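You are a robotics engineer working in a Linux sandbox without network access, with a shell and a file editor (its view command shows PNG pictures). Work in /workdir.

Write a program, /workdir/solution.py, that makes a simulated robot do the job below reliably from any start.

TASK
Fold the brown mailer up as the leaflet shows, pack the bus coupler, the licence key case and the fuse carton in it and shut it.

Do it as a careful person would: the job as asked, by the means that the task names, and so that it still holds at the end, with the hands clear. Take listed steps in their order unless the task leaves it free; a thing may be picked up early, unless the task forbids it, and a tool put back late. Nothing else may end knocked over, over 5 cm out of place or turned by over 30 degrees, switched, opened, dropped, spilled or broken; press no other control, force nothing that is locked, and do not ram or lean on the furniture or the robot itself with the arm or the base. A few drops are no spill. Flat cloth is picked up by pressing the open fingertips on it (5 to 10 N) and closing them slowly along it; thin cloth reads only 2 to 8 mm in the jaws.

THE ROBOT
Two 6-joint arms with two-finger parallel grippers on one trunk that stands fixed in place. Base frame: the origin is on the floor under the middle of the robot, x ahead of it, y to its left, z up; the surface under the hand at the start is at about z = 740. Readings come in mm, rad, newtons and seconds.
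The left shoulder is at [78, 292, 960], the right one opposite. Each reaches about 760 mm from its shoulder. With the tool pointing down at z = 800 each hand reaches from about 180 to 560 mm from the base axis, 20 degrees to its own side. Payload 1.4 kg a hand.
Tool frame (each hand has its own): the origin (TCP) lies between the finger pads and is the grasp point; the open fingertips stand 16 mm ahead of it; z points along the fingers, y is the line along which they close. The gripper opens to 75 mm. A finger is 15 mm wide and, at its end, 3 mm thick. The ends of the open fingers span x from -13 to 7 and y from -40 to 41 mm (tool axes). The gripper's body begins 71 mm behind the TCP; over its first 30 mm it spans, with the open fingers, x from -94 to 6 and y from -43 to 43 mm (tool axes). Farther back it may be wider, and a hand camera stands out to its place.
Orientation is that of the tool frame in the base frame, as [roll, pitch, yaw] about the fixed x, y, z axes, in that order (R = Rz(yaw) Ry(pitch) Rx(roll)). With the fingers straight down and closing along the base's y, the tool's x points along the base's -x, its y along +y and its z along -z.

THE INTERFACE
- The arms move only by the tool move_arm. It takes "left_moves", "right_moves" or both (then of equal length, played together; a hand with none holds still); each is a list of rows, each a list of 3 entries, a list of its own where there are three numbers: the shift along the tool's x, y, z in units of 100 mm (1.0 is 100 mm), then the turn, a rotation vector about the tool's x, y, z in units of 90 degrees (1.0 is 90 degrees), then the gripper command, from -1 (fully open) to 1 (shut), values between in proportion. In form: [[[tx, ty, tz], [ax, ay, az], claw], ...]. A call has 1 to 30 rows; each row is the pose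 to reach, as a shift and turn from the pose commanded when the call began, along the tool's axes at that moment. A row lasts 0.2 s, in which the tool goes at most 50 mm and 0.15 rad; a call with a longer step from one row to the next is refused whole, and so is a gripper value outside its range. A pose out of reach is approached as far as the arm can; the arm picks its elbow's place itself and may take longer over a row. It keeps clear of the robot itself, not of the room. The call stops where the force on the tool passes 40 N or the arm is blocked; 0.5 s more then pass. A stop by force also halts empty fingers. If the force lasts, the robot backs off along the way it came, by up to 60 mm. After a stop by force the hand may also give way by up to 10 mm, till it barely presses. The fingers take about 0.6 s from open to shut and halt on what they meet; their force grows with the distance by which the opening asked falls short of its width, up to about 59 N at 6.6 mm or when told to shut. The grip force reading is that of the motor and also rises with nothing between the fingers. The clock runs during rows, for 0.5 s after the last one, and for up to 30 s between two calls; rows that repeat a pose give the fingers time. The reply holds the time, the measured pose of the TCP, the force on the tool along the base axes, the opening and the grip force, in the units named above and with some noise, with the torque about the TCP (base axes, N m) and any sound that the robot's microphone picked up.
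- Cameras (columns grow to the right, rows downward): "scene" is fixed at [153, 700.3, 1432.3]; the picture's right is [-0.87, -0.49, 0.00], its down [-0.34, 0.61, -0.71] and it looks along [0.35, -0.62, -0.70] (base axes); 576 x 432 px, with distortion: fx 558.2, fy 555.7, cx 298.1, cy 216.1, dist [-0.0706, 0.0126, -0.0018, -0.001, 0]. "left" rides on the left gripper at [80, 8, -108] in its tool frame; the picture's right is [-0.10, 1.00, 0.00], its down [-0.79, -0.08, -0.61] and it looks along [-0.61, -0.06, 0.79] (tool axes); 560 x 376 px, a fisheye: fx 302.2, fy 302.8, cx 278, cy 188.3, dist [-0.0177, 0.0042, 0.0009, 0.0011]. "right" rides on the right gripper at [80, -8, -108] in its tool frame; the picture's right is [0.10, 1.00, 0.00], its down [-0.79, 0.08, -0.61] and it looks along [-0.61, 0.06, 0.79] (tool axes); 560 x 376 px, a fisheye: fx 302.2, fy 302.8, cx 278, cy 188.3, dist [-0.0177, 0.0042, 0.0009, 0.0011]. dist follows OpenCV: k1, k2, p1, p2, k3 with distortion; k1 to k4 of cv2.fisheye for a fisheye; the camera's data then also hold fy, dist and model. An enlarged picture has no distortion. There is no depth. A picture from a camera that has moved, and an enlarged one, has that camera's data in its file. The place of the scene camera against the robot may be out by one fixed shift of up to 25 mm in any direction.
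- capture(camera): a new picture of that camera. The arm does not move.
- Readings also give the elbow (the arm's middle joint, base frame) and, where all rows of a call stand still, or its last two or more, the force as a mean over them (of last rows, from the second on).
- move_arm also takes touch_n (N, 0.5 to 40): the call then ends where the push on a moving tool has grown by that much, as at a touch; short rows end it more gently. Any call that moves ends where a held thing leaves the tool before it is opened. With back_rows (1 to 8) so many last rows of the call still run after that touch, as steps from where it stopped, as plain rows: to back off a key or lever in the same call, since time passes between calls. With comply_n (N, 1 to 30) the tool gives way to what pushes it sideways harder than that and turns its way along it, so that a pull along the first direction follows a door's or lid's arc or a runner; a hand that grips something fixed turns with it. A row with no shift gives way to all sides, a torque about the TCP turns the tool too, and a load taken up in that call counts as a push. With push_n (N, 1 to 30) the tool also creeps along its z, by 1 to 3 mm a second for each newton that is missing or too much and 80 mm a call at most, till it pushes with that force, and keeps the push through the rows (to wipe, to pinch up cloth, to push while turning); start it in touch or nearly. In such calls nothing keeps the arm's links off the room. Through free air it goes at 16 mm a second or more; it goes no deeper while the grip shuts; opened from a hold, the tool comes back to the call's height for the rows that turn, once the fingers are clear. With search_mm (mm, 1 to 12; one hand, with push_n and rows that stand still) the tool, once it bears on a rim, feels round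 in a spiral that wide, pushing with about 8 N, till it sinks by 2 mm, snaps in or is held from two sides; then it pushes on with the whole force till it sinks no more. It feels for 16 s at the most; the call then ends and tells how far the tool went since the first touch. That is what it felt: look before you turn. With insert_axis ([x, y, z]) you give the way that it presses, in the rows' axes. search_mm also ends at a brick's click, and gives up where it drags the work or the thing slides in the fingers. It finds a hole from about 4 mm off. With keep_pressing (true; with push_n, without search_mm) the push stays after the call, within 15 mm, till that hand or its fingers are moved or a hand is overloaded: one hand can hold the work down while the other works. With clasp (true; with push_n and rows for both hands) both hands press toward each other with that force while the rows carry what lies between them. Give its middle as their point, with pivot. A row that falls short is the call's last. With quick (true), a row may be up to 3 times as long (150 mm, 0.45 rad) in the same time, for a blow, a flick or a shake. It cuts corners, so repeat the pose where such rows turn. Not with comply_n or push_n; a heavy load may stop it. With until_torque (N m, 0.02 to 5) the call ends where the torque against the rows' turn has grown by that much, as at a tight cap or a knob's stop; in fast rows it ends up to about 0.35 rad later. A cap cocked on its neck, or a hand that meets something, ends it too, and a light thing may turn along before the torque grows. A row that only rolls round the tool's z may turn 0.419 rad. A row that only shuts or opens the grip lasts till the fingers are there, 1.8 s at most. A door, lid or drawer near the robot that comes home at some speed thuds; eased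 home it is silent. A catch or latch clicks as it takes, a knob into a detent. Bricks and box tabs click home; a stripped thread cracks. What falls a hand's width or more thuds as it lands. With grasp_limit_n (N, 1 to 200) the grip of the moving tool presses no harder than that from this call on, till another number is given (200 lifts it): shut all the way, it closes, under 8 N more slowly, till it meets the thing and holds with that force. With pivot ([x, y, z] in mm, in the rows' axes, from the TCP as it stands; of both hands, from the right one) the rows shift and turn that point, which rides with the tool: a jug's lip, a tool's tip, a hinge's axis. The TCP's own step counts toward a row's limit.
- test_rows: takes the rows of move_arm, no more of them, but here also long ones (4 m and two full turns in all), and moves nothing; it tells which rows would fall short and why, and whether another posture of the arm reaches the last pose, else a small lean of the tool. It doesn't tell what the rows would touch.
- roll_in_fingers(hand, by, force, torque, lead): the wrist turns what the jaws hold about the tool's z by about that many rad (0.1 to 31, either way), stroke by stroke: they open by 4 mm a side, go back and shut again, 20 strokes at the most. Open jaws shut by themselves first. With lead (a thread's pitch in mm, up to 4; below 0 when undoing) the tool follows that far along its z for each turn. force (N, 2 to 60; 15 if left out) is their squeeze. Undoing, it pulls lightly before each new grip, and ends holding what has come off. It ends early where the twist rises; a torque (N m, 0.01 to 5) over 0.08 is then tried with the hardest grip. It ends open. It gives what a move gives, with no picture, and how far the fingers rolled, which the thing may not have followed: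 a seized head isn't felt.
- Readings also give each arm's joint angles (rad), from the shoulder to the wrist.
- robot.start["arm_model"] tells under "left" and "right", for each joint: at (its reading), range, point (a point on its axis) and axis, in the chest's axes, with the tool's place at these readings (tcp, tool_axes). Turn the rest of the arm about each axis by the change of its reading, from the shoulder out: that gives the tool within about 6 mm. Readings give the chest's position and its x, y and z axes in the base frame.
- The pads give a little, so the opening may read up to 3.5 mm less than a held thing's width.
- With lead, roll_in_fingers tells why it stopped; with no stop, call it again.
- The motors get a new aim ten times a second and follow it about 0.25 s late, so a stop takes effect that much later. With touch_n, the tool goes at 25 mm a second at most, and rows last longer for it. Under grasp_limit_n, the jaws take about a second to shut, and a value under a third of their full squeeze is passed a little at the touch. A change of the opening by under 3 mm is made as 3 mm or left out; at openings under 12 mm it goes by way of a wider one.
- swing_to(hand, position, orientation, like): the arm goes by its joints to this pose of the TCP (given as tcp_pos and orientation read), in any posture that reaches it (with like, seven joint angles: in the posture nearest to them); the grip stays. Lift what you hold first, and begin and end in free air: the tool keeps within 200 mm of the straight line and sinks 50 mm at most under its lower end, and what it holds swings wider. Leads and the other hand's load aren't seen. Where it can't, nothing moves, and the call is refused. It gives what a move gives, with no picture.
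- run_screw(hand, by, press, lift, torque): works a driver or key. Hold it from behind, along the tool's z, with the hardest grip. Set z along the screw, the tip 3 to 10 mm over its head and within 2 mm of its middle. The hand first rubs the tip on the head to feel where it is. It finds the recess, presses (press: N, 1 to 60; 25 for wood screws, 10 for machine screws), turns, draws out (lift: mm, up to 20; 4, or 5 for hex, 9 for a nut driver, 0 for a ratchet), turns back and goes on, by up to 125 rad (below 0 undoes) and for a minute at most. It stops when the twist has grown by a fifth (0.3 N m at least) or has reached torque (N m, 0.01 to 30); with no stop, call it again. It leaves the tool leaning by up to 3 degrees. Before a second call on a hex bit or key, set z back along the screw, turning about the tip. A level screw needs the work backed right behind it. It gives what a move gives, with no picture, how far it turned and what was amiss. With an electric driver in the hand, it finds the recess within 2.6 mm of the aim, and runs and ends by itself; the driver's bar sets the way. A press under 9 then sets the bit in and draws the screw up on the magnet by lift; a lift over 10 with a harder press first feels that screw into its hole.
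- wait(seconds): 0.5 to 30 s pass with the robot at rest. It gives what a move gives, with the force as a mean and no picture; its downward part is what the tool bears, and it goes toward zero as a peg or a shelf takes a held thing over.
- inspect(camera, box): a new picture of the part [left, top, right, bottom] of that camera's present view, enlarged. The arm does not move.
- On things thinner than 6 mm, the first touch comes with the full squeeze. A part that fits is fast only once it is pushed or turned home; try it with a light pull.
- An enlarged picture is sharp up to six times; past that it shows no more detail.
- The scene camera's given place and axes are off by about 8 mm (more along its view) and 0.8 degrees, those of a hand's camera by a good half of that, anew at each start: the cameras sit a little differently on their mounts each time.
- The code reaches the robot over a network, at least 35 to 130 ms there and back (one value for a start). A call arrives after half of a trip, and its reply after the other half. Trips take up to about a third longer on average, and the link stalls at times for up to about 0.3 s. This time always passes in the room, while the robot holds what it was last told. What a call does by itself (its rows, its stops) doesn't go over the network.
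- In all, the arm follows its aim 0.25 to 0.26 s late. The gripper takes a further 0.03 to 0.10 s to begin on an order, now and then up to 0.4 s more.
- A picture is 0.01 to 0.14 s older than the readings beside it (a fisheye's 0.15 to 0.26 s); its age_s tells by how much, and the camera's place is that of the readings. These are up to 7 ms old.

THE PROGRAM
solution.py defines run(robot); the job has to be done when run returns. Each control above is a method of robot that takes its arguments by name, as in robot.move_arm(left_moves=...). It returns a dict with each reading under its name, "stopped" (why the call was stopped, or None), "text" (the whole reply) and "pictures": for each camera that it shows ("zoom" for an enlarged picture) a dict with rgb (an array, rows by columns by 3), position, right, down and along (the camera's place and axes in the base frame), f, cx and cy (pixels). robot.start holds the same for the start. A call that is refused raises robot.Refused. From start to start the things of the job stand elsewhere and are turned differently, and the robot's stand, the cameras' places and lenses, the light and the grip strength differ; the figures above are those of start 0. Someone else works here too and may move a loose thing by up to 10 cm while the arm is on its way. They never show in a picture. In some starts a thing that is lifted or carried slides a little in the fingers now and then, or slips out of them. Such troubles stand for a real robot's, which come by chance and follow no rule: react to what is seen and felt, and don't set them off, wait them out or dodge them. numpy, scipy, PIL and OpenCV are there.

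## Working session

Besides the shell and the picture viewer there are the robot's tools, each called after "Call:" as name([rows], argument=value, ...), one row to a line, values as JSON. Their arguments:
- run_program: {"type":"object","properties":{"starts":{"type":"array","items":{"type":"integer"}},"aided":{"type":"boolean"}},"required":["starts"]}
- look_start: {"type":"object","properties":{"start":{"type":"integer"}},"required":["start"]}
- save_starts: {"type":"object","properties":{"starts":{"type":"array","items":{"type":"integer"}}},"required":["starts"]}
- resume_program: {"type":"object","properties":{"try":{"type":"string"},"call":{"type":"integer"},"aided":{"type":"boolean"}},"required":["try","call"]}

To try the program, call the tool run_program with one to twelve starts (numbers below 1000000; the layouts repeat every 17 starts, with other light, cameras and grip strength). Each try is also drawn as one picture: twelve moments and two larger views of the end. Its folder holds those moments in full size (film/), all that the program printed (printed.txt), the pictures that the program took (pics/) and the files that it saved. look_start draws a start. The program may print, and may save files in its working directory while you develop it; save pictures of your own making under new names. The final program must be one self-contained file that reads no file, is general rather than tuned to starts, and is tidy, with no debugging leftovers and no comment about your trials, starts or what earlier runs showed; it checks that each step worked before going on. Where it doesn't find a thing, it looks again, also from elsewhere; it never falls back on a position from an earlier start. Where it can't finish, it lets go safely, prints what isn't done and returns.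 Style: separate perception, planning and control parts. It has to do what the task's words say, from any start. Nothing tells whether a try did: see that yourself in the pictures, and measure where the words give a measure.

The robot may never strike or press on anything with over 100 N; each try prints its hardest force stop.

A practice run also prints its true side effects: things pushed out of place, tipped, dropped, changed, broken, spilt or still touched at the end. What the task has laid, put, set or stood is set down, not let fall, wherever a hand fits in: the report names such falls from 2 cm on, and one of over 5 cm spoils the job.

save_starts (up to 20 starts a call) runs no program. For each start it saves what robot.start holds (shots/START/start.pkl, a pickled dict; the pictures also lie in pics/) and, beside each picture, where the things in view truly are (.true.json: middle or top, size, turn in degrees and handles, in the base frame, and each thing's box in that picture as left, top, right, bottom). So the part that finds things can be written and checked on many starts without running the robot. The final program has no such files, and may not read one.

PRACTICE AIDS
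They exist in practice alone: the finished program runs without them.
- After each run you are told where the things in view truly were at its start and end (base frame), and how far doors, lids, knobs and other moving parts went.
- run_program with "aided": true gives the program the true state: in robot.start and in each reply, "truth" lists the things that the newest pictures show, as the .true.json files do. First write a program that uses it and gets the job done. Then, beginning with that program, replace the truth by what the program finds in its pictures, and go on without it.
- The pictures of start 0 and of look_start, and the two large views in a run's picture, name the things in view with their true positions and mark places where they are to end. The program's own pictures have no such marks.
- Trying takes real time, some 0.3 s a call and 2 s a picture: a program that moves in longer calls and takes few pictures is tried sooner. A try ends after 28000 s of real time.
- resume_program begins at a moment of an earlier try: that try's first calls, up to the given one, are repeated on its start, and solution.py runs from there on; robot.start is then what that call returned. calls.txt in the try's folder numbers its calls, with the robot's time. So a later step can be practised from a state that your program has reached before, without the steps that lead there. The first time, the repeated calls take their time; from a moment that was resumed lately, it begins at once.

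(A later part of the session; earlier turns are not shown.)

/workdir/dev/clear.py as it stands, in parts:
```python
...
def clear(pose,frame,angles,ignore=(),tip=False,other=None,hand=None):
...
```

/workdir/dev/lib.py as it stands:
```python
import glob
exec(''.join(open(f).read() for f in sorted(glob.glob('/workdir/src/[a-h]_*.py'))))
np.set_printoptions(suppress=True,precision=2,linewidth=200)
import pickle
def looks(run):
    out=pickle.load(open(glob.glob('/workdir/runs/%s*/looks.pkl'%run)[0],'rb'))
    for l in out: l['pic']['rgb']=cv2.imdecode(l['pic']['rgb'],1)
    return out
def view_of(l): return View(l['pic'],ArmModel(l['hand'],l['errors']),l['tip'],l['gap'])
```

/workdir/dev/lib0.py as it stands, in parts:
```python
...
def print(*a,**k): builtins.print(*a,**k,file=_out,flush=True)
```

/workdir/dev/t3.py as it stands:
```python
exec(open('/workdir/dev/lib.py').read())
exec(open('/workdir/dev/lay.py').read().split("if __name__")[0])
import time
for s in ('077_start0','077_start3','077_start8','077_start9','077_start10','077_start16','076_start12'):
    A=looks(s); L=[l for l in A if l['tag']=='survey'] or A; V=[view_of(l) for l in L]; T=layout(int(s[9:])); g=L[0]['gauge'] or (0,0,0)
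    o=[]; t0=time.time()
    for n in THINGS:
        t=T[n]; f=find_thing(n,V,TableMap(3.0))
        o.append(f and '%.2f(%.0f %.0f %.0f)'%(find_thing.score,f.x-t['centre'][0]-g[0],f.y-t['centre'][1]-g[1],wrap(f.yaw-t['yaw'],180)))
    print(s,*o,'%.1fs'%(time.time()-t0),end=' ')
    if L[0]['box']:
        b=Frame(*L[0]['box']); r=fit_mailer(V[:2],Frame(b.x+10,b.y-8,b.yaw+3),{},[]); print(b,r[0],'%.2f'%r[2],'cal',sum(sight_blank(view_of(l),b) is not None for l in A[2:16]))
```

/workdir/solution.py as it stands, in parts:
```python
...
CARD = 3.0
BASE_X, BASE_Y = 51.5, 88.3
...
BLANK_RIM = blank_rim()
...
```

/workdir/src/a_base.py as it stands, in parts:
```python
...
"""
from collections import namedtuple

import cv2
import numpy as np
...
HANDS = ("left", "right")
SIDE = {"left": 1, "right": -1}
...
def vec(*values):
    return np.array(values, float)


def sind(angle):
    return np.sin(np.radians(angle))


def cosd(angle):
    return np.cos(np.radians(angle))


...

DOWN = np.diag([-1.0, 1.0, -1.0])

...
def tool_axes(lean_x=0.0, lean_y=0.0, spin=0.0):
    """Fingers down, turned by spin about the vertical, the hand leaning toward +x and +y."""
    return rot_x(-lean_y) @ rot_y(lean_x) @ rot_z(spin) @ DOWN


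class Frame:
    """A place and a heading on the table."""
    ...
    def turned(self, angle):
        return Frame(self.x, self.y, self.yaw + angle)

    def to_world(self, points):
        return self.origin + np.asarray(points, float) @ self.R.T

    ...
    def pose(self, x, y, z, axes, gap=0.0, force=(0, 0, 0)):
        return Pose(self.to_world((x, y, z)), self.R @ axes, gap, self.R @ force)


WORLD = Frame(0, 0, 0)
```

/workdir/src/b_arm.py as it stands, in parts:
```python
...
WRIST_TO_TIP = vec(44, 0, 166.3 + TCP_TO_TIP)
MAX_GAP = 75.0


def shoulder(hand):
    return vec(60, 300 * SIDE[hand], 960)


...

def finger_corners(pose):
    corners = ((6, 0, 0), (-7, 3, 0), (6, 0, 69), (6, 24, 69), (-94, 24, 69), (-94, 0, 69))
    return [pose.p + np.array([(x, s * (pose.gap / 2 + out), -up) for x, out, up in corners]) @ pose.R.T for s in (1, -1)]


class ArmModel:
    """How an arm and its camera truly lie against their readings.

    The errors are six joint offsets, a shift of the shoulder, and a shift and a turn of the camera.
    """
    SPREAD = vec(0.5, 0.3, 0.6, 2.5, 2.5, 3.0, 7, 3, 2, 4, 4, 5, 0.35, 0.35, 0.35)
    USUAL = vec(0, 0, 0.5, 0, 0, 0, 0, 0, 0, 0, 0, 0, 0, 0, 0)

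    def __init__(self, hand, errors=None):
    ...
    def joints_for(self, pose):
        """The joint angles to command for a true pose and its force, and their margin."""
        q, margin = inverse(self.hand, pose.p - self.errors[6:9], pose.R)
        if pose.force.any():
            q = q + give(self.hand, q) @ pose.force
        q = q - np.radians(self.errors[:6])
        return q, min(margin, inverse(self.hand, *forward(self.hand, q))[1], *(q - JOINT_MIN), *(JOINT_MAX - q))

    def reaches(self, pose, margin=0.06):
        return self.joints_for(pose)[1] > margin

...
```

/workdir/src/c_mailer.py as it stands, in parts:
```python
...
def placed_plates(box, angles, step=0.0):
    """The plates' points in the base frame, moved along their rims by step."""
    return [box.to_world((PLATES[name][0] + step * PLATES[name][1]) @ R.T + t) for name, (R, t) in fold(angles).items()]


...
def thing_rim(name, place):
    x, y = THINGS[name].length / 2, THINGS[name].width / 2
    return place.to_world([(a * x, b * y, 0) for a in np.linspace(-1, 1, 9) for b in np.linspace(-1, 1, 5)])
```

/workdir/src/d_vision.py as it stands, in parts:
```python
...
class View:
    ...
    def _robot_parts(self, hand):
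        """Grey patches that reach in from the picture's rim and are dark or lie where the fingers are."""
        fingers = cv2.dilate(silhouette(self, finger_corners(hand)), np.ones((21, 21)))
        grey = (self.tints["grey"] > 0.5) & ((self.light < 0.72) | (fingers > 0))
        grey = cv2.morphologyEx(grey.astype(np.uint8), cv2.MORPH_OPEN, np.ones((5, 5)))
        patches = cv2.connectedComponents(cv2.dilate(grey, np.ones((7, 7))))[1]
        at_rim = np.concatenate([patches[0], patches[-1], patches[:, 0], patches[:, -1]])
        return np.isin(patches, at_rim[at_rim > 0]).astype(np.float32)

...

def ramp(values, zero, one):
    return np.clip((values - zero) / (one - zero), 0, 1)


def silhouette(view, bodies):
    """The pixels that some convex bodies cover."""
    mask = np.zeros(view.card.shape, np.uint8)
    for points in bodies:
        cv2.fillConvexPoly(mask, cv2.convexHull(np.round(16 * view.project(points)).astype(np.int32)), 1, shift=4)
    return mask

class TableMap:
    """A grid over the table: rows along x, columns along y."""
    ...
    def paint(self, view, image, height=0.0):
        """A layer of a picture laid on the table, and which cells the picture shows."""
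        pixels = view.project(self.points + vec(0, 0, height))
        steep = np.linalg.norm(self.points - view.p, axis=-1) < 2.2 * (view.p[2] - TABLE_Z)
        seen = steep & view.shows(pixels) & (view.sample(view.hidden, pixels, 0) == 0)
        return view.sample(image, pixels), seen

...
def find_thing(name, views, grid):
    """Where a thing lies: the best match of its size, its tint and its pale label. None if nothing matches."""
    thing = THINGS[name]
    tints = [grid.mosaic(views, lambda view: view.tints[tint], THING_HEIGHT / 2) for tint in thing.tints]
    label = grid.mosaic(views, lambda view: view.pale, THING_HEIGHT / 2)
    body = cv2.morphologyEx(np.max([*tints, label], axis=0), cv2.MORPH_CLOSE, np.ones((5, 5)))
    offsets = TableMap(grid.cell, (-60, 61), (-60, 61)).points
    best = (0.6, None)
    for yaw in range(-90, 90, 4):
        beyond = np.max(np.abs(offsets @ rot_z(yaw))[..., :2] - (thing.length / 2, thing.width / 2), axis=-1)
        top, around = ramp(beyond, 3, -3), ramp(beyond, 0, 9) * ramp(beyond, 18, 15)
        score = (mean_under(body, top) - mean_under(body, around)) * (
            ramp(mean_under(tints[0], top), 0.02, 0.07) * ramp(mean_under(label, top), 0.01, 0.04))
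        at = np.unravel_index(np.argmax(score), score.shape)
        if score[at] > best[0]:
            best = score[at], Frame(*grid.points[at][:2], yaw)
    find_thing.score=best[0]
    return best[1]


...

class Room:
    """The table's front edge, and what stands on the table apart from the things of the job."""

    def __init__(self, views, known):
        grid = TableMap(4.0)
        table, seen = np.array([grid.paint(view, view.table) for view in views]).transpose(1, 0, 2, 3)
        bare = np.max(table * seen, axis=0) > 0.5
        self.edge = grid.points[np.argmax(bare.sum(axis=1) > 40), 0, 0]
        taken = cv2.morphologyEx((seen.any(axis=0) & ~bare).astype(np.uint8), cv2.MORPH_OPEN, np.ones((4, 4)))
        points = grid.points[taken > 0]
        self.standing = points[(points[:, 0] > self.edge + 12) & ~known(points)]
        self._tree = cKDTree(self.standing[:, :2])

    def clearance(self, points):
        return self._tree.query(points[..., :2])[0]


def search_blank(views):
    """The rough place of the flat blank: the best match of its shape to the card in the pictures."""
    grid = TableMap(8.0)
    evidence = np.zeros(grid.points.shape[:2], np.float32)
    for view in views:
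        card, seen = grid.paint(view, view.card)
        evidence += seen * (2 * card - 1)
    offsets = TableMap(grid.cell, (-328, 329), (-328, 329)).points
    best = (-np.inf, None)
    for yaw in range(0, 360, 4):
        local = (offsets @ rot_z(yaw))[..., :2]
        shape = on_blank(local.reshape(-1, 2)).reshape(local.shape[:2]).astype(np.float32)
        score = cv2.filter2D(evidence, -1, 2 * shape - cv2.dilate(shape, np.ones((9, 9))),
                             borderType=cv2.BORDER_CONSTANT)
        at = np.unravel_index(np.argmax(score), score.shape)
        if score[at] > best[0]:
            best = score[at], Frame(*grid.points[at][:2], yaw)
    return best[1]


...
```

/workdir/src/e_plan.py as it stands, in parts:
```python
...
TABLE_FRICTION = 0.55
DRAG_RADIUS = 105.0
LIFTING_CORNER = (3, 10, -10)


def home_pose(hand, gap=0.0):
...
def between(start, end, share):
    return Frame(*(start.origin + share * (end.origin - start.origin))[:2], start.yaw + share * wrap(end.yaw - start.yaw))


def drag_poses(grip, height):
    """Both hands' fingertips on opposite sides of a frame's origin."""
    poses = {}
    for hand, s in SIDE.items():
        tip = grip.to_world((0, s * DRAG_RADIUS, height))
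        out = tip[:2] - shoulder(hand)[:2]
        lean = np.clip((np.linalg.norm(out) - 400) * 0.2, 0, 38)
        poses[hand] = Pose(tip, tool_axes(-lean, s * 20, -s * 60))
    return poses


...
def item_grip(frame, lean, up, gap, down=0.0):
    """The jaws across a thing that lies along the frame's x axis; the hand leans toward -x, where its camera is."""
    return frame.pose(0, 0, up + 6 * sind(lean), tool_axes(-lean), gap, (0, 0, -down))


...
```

View /workdir/tmp/m.png

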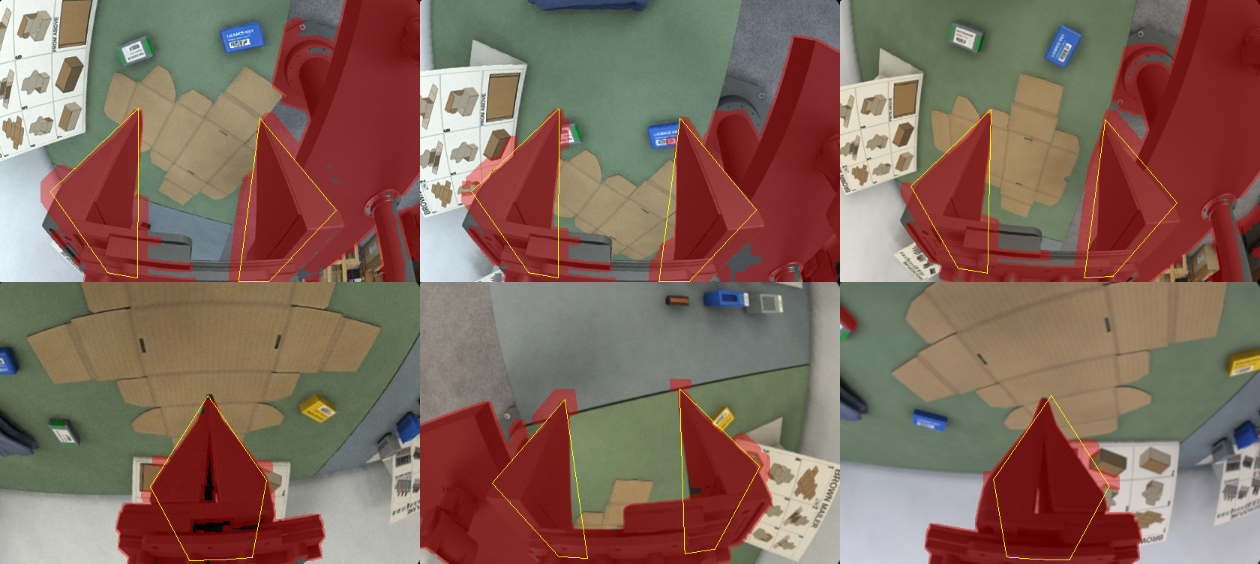

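```bash
cd /workdir; python3 - <<'E'
p='/workdir/src/b_arm.py'; s=open(p).read()
old=s[s.index("def finger_corners"):s.index("class ArmModel:")]
new='''def gripper_corners(pose):
    """The corners of the two fingers and of the palm."""
    corners = ((6, 0, 0), (-7, 3, 0), (6, 0, 69), (6, 24, 69), (-94, 24, 69), (-94, 0, 69))
    fingers = [[(x, s * (pose.gap / 2 + out), -up) for x, out, up in corners] for s in (1, -1)]
    palm = list(product((6, -94), (-43, 43), (-75, -110)))
    return [pose.p + np.array(body) @ pose.R.T for body in (*fingers, palm)]


def hand_clearance(pose, points):
    """How far a hand with its camera stays from some points and from the robot's trunk."""
    centres = pose.p + HAND_BALLS[:, :3] @ pose.R.T
    to_trunk = np.linalg.norm(np.maximum(centres[:, ::2] - TRUNK_CORNER, 0), axis=1)
    return np.min(np.minimum(to_trunk, cKDTree(points).query(centres)[0]) - HAND_BALLS[:, 3])


'''
s=s.replace(old,new)
s=s.replace('''MAX_GAP = 75.0
''','''MAX_GAP = 75.0
HAND_BALLS = np.array([(-14, 0, -45, 42), (-45, 0, -95, 68), (-44, 0, -165, 50), (80, 0, -124, 32)], float)
TRUNK_CORNER = vec(162, 895)
''')
open(p,'w').write(s)
p='/workdir/src/a_base.py'; s=open(p).read()
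s=s.replace("from collections import namedtuple\n","from collections import namedtuple\nfrom itertools import product\n")
open(p,'w').write(s)
p='/workdir/src/d_vision.py'; s=open(p).read()
s=s.replace("finger_corners","gripper_corners").replace("fingers = cv2.dilate","gripper = cv2.dilate").replace("(fingers > 0)","(gripper > 0)").replace("lie where the fingers are","lie where the gripper is")
s=s.replace("    find_thing.score=best[0]\n","")
old=s[s.index("class Room:"):s.index("def search_blank")]
new='''class Room:
    """The table's front edge, and what stands on the table apart from the points that are known."""

    def __init__(self, views, known):
        grid = TableMap(4.0)
        table, seen = np.array([grid.paint(view, view.table) for view in views]).transpose(1, 0, 2, 3)
        bare = np.max(table * seen, axis=0) > 0.5
        self.edge = grid.points[np.argmax(bare.sum(axis=1) > 40), 0, 0]
        card = np.max([np.prod(grid.paint(view, view.card), axis=0) for view in views], axis=0) > 0.5
        taken = (seen.any(axis=0) & ~bare & ~card).astype(np.uint8)
        points = grid.points[cv2.morphologyEx(taken, cv2.MORPH_OPEN, np.ones((3, 3))) > 0]
        self.standing = points[(points[:, 0] > self.edge + 12) & (distances(points, known) > 22)]


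'''
s=s.replace(old,new)
open(p,'w').write(s)
p='/workdir/src/a_base.py'; s=open(p).read()
s=s.replace('''DOWN = np.diag''','''def ramp(values, zero, one):
    return np.clip((values - zero) / (one - zero), 0, 1)


def distances(points, others):
    """For each point, how far the nearest of the others is, seen from above."""
    return cKDTree(others[:, :2]).query(points[..., :2])[0]


DOWN = np.diag''')
open(p,'w').write(s)
p='/workdir/src/d_vision.py'; s=open(p).read()
s=s.replace('''def ramp(values, zero, one):
    return np.clip((values - zero) / (one - zero), 0, 1)


''','')
open(p,'w').write(s)

p='/workdir/src/e_plan.py'; s=open(p).read()
s=s.replace('''def drag_poses(''','''def way(*frames, count=16):
    """Frames along straight ways from each of these to the next."""
    return [between(start, end, t) for start, end in zip(frames, frames[1:]) for t in np.linspace(0, 1, count)]


Route = namedtuple("Route", "via sideways ahead")


def swept_points(blank, route):
    """Where the blank's rim passes on a route; the lid stands upright on the last leg."""
    rim = BLANK_RIM[0][::3]
    return np.array([frame.to_world(rim) for frame in way(blank, route.via, route.sideways)]
                    + [frame.to_world(np.minimum(rim, (BASE_X, np.inf, CARD))) for frame in way(route.sideways, route.ahead)])


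def plan_route(room, blank):
    """Where to slide the blank, where to have it lie sideways and where to face ahead, clear of what stands about."""
    ahead = Frame(max(395, room.edge + 70), 0, 0)
    shifts = [(0, 0), *((far * cosd(a), far * sind(a)) for far in (35, 70) for a in range(0, 360, 45))]
    routes = [Route(Frame(blank.x + dx, blank.y + dy, blank.yaw), Frame(x, 10, 90), ahead)
              for dx, dy in shifts for x in range(350, 451, 20) if blank.x + dx >= min(blank.x, 300)]

    def cost(route):
        crowding = np.maximum(25 - distances(swept_points(blank, route), room.standing).min(axis=1), 0)
        return (np.sum(crowding**2) / 2 + np.linalg.norm(route.via.origin - blank.origin)
                + abs(route.sideways.x - max(390, room.edge + 90)))

    return min(routes, key=cost)


def parking_places(room, hand, place, in_the_way, keep_clear):
    """Places to tow a thing to, the best first: near, free, within reach and away from what is to be kept clear."""
    s = SIDE[hand]
    spots = TableMap(15.0, (max(room.edge + 50, 225), 720), sorted((s * 100, s * 500))).points.reshape(-1, 3)
    lines = place.origin + np.linspace(0, 1, 12)[:, None, None] * (spots - place.origin)
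    gaps = distances(lines, np.vstack([room.standing, in_the_way]))
    length, reach = np.linalg.norm(spots - place.origin, axis=1), distances(spots, shoulder(hand)[None])
    lacking = np.maximum([58 - gaps[-1], 75 - distances(spots, keep_clear), reach - 640], 0).sum(axis=0)
    cost = (length * (1 + 0.4 * np.maximum(48 - gaps, 0).mean(axis=0)) + 15 * lacking
            + np.maximum(90 - gaps[-1], 0) + 0.5 * np.maximum(reach - 470, 0))
    return [Frame(*spots[i, :2], place.yaw) for i in np.argsort(cost)]


def tow_pose(hand, place, up, down=0.0, pull=np.zeros(3)):
    """The fingertips over the middle of a thing, the hand leaning toward its shoulder if that is far."""
    out = (place.origin - shoulder(hand))[:2]
    lean = np.clip((np.linalg.norm(out) - 420) * 0.2, 0, 45) * out / np.linalg.norm(out)
    return WORLD.pose(place.x, place.y, up, tool_axes(*-lean, -SIDE[hand] * 75), 0.0, down * (TABLE_FRICTION * pull - (0, 0, 1)))


Grip = namedtuple("Grip", "place lean")


def choose_grip(model, place, in_the_way):
    """The most upright grip on a thing that the arm reaches with the hand clear; None if there is none."""
    for lean, frame in product((14, 20, 26, 32), (place, place.turned(180))):
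        poses = [item_grip(frame, lean, up, MAX_GAP) for up in (4, 60, CARRY_HEIGHT)]
        if all(model.reaches(pose, 0.12) and hand_clearance(pose, in_the_way) > 0 for pose in poses):
            return Grip(frame, lean)
    return None


def drag_poses(''')
s=s.replace("LIFTING_CORNER = (3, 10, -10)\n","LIFTING_CORNER = (3, 10, -10)\nCARRY_HEIGHT = 105.0\n")
open(p,'w').write(s)
E
sed -i "s/'%.2f(%.0f %.0f %.0f)'%(find_thing.score,/'(%.0f %.0f %.0f)'%(/" dev/t3.py
cat > dev/t4.py <<'E'
exec(open('/workdir/dev/lib.py').read())
import time,sys
ims=[]
for s in sys.argv[1:]:
    L=[l for l in looks(s) if l['tag']=='survey']; V=[view_of(l) for l in L]; b=Frame(*L[0]['box'])
    th={n:find_thing(n,V,TableMap(3.0)) for n in THINGS}; t0=time.time()
    room=Room(V,np.vstack([thing_rim(n,f) for n,f in th.items()]+placed_plates(b,{})))
    r=plan_route(room,b); sw=swept_points(b,r).reshape(-1,3); print(s,b,room.edge,r,'clear %.0f'%distances(sw,room.standing).min(),'%.1fs'%(time.time()-t0))
    im=np.full((300,520,3),255,np.uint8)
    def dots(P,c):
        u=((650-P[:,1])*.4).astype(int); v=((850-P[:,0])*.4).astype(int); k=(u>=0)&(u<520)&(v>=0)&(v<300); im[v[k],u[k]]=c
    dots(room.standing,(0,0,0)); dots(sw,(170,200,240)); dots(np.vstack(placed_plates(b,{})),(0,80,160)); dots(np.array([(room.edge,y,0) for y in range(-650,650,3)]),(0,160,0))
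    for n in THINGS:
        dots(thing_rim(n,th[n]),(0,0,255)); h='left' if th[n].y>0 else 'right'
        if distances(thing_rim(n,th[n]),sw).min()<25:
            oth=np.vstack([thing_rim(m,f) for m,f in th.items() if m!=n]+placed_plates(b,{}))
            to=parking_places(room,h,th[n],oth,sw)[0]; dots(np.linspace(th[n].origin,to.origin,60),(255,0,255))
            print('   ',n,th[n],'->',to,'sweep %.0f room %.0f'%(distances(thing_rim(n,to),sw).min(),distances(thing_rim(n,to),room.standing).min()),['%.2f/%.0f'%(ArmModel(h).joints_for(p)[1],hand_clearance(p,room.standing+vec(0,0,42))) for p in (tow_pose(h,th[n],16,4),tow_pose(h,to,16,4))]); th[n]=to
            dots(thing_rim(n,to),(255,0,0))
    A={'back':88,'front':85,**{h+' '+k:90 for h in HANDS for k in('front ear','back ear','outer','top','inner')}}; M=np.vstack(placed_plates(r.ahead,A))
    for n in THINGS:
        h='left' if th[n].y>0 else 'right'; oth=np.vstack([thing_rim(m,f) for m,f in th.items() if m!=n]+[M]); way_=np.vstack([M,room.standing+vec(0,0,42)])
        if not choose_grip(ArmModel(h),th[n],way_):
            t0=time.time()
            for i,to in enumerate(parking_places(room,h,th[n],oth,M)):
                if all(choose_grip(ArmModel(h),to.turned(d),way_) for d in (0,-15,15)): break
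            print('    fetch',n,th[n],'->',to,i,'%.1fs'%(time.time()-t0)); dots(thing_rim(n,to),(0,160,0)); dots(np.linspace(th[n].origin,to.origin,60),(0,160,0))
    ims.append(im)
cv2.imwrite('/workdir/tmp/m.png',np.vstack([np.hstack(ims[i:i+3]) for i in range(0,len(ims),3)]))
E
python3 dev/t4.py 077_start{0,3,8,9,10,16}
```

```text
077_start0 (319.1, 87.2, 32.7 deg) 140.0 Route(via=(319.1, 87.2, 32.7 deg), sideways=(350.0, 10.0, 90.0 deg), ahead=(395.0, 0.0, 0.0 deg)) clear 17 1.5s
    bus coupler (504.0, -122.0, 82.0 deg) -> (570.0, -245.0, 82.0 deg) sweep 34 room 55 ['0.79/87', '0.86/50']
077_start3 (354.3, 85.4, -24.1 deg) 244.0 Route(via=(354.3, 85.4, -24.1 deg), sideways=(390.0, 10.0, 90.0 deg), ahead=(395.0, 0.0, 0.0 deg)) clear 57 1.6s
    bus coupler (528.0, -146.0, 22.0 deg) -> (534.0, -275.0, 22.0 deg) sweep 50 room 41 ['0.80/94', '0.89/52']
    licence key case (315.0, -203.0, 22.0 deg) -> (294.0, -290.0, 22.0 deg) sweep 42 room 132 ['0.84/97', '0.62/76']
077_start8 (354.6, -92.7, 22.3 deg) 148.0 Route(via=(319.6, -92.7, 22.3 deg), sideways=(390.0, 10.0, 90.0 deg), ahead=(395.0, 0.0, 0.0 deg)) clear 23 2.0s
    fuse carton (333.0, 241.0, -62.0 deg) -> (225.0, 265.0, -62.0 deg) sweep 36 room 11 ['0.85/52', '0.38/7']
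    fetch bus coupler (270.0, -374.0, 22.0 deg) -> (315.0, -365.0, 22.0 deg) 23 0.4s
    fetch fuse carton (225.0, 265.0, -62.0 deg) -> (270.0, 235.0, -62.0 deg) 11 0.2s
077_start9 (396.5, 153.8, 27.9 deg) 236.0 Route(via=(396.5, 153.8, 27.9 deg), sideways=(390.0, 10.0, 90.0 deg), ahead=(395.0, 0.0, 0.0 deg)) clear 29 2.2s
    bus coupler (354.0, -179.0, -38.0 deg) -> (286.0, -275.0, -38.0 deg) sweep 53 room 66 ['0.95/95', '0.61/68']
    licence key case (540.0, -152.0, 18.0 deg) -> (616.0, -215.0, 18.0 deg) sweep 42 room 54 ['0.79/83', '0.77/36']
    fetch fuse carton (687.0, 397.0, -26.0 deg) -> (616.0, 355.0, -26.0 deg) 19 0.1s
077_start10 (395.8, 116.7, -5.6 deg) 232.0 Route(via=(395.8, 116.7, -5.6 deg), sideways=(390.0, 10.0, 90.0 deg), ahead=(395.0, 0.0, 0.0 deg)) clear 55 1.8s
    bus coupler (546.0, -185.0, -14.0 deg) -> (597.0, -230.0, -14.0 deg) sweep 30 room 51 ['0.82/67', '0.81/42']
    licence key case (342.0, -191.0, 74.0 deg) -> (282.0, -260.0, 74.0 deg) sweep 36 room 92 ['0.98/99', '0.61/64']
    fuse carton (555.0, 304.0, 54.0 deg) -> (582.0, 370.0, 54.0 deg) sweep 40 room 54 ['0.83/89', '0.69/57']
077_start16 (288.1, -48.6, -22.7 deg) 184.0 Route(via=(288.1, -48.6, -22.7 deg), sideways=(390.0, 10.0, 90.0 deg), ahead=(395.0, 0.0, 0.0 deg)) clear 35 1.7s
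    bus coupler (279.0, -302.0, -86.0 deg) -> (294.0, -350.0, -86.0 deg) sweep 34 room 33 ['0.55/61', '0.60/48']
```

View /workdir/tmp/m.png

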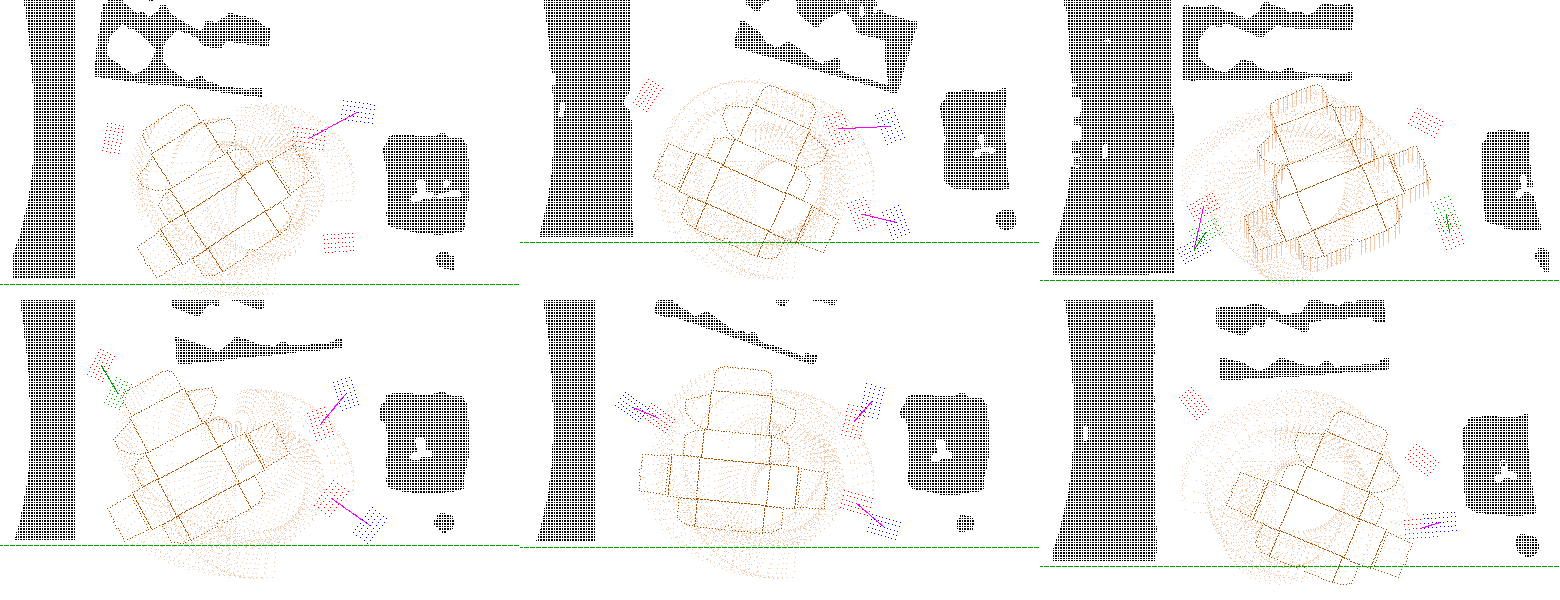

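```bash
cd /workdir; for r in 058 065 066; do echo "== $r"; sed -n '/^def script/,$p' runs/${r}*/solution.py | cut -c1-200; done; grep -h checkpoint runs/06[5-9]*/out.txt runs/07[0-4]*/out.txt | cut -c1-200
```

```text
== 058
def script(job,spy):
    VERBOSE[0]=True
    job.raise_back(True); log(spy.angles()); job.box=true_box(); checkpoint('b1')
    job.raise_front(True); log(spy.angles()); job.box=true_box(); checkpoint('f1')
    job.raise_back(False); log(spy.angles()); job.box=true_box(); checkpoint('b2')
    job.raise_front(False); log(spy.angles()); job.box=true_box(); checkpoint('f2')
    job.turn_ahead(Frame(400,0,0)); log(spy.angles(), job.box, true_box()); job.box=true_box(); checkpoint('ahead')
== 065
def script(job,spy):
    VERBOSE[0]=True
    job.fold_ear('right',1,75); job.fold_ear('right',-1,88); VERBOSE[0]=False; job.go_home('right'); log(spy.angles())
    job.leave_front('left'); job.box=true_box(); checkpoint('rears')
    job.hold_front('right',50); job.box=true_box(); VERBOSE[0]=True
    job.fold_ear('left',1,72); job.fold_ear('left',-1,88); job.box=true_box(); job.nudge_back('left'); job.go_home('left'); job.box=true_box();checkpoint('ears')
    job.raise_side('left'); job.box=true_box(); checkpoint('up'); hand='left'; arms=job.arms
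    path = [((93, 45), (60, 110), (-2, -1)), ((92, 47), (42, 96), (-2, -1.5)), ((92, 48), (34, 76), (-1, -2)),
                ((91, 45), (38, 56), (0, -2)), ((91, 36), (50, 36), (0, -2)), ((91,30),(58,28),(0,-3)),((91, 22), (66, 22), (0, -3)),((91, 15), (73, 15), (0, -3))]
    for *p,f in path: arms.move(step=8, turn=5, left=straddle(hand, job.box, *p, force=f))
    job.insist(hand,straddle(hand, job.box,(91, 15), (79, 15),force=(0,-2)),rest=3)
    job.insist(hand,straddle(hand, job.box,(91, 8), (79, 8),force=(2,-4)),rest=3)
== 066
def script(job,spy):
    VERBOSE[0]=True; hand='left'; arms=job.arms
    path = [((93, 45), (60, 110), (-2, -1)), ((92, 47), (42, 96), (-2, -1.5)), ((92, 48), (34, 76), (-1, -2)),
                ((91, 45), (38, 56), (0, -2)), ((91, 36), (50, 36), (0, -2)), ((91,30),(62,30),(0,-2))]
    arms.move(step=8, turn=5, left=[straddle(hand, job.box, *p, force=f) for *p,f in path])
    def P(x,z,g,lean,down=0,roll=0,y=85): return job.box.pose(x,y,z,tool_axes(lean,roll),g,(0,0,-down))
    arms.move(step=6,turn=4,left=P(28,30,29,-44,y=77)); checkpoint('half')
    for g in (22,17,12):
        job.insist(hand,P(28,28,g,-44,y=91-g/2),rest=3)
    for z,d in((20,2),(14,4),(12,8),(12,14),(12,20)):
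        job.insist(hand,P(28,z,12,-44,d),step=5,rest=1)
        if 'click' in arms.heard: break
    spy.zoom(job.box.to_world((0,60,50)),110)
== checkpoint rears call 169 t=393 (401.1, -1.4, -0.6 deg) (405.0, -1.0, 0.0 deg) rfe=102
== checkpoint ears call 190 t=454 (403.1, -2.4, -1.6 deg) (407.0, -2.0, -1.0 deg) B=85 F=88 lbe=86 lfe=102 rbe=89 rfe=102
== checkpoint up call 196 t=470 (404.1, -5.4, -1.6 deg) (408.0, -5.0, -1.0 deg) B=84 F=88 lbe=88 lfe=102 liw=6 low=83 lwt=7 rbe=89 rfe=102
== checkpoint half call 198 t=478 (404.1, -5.4, -1.6 deg) (410.0, -5.0, -1.0 deg) B=84 F=87 lbe=90 lfe=92 liw=66 low=90 lwt=93 rbe=89 rfe=102
== checkpoint left call 212 t=509 (406.1, -5.4, -1.6 deg) (410.0, -5.0, -1.0 deg) lfe=89 liw=87 low=90 rbe=89 rfe=102
== checkpoint sides call 241 t=584 (412.1, -1.4, -0.6 deg) (416.0, -1.0, 0.0 deg) lfe=90 liw=88 low=90 rbe=90 rfe=89 riw=86 row=90 rwt=93
== checkpoint packed call 279 t=666 (406.1, 3.6, -2.6 deg) (410.0, 4.0, -2.0 deg) lfe=89 liw=88 low=90 rbe=89 rfe=89 riw=87 row=90 rwt=93
== checkpoint tuck call 308 t=720 (397.1, 4.6, -2.6 deg) (394.0, 4.0, -4.0 deg) B=86 F=86 lbe=89 lfe=89 liw=88 llw=2 low=90 lwt=92 L=3 rlw=88 T=26
== checkpoint tuck call 304 t=725 (395.1, 6.6, -3.6 deg) (398.0, 5.0, -3.0 deg) B=85 F=86 L=4 rlw=87 T=64
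 job.go_home('left');  job.box=true_box(); checkpoint('flaps')
== checkpoint flaps call 321 t=770 (388.1, 10.6, -3.6 deg) (392.0, 11.0, -3.0 deg) llw=87 rlw=86 T=63
== checkpoint entry call 344 t=788 (388.1, 10.6, -3.6 deg) (391.0, 11.0, -3.0 deg) B=91 F=88 llw=88 L=39 rlw=88 T=128
== checkpoint entry call 348 t=792 (388.1, 10.6, -3.6 deg) (374.0, 21.0, -5.0 deg) B=91 F=88 llw=87 L=18 rlw=86 T=118
== checkpoint entry call 350 t=795 (388.1, 10.6, -3.6 deg) (392.0, 10.0, -3.0 deg) B=91 F=88 llw=89 L=68 rlw=89 T=112
```

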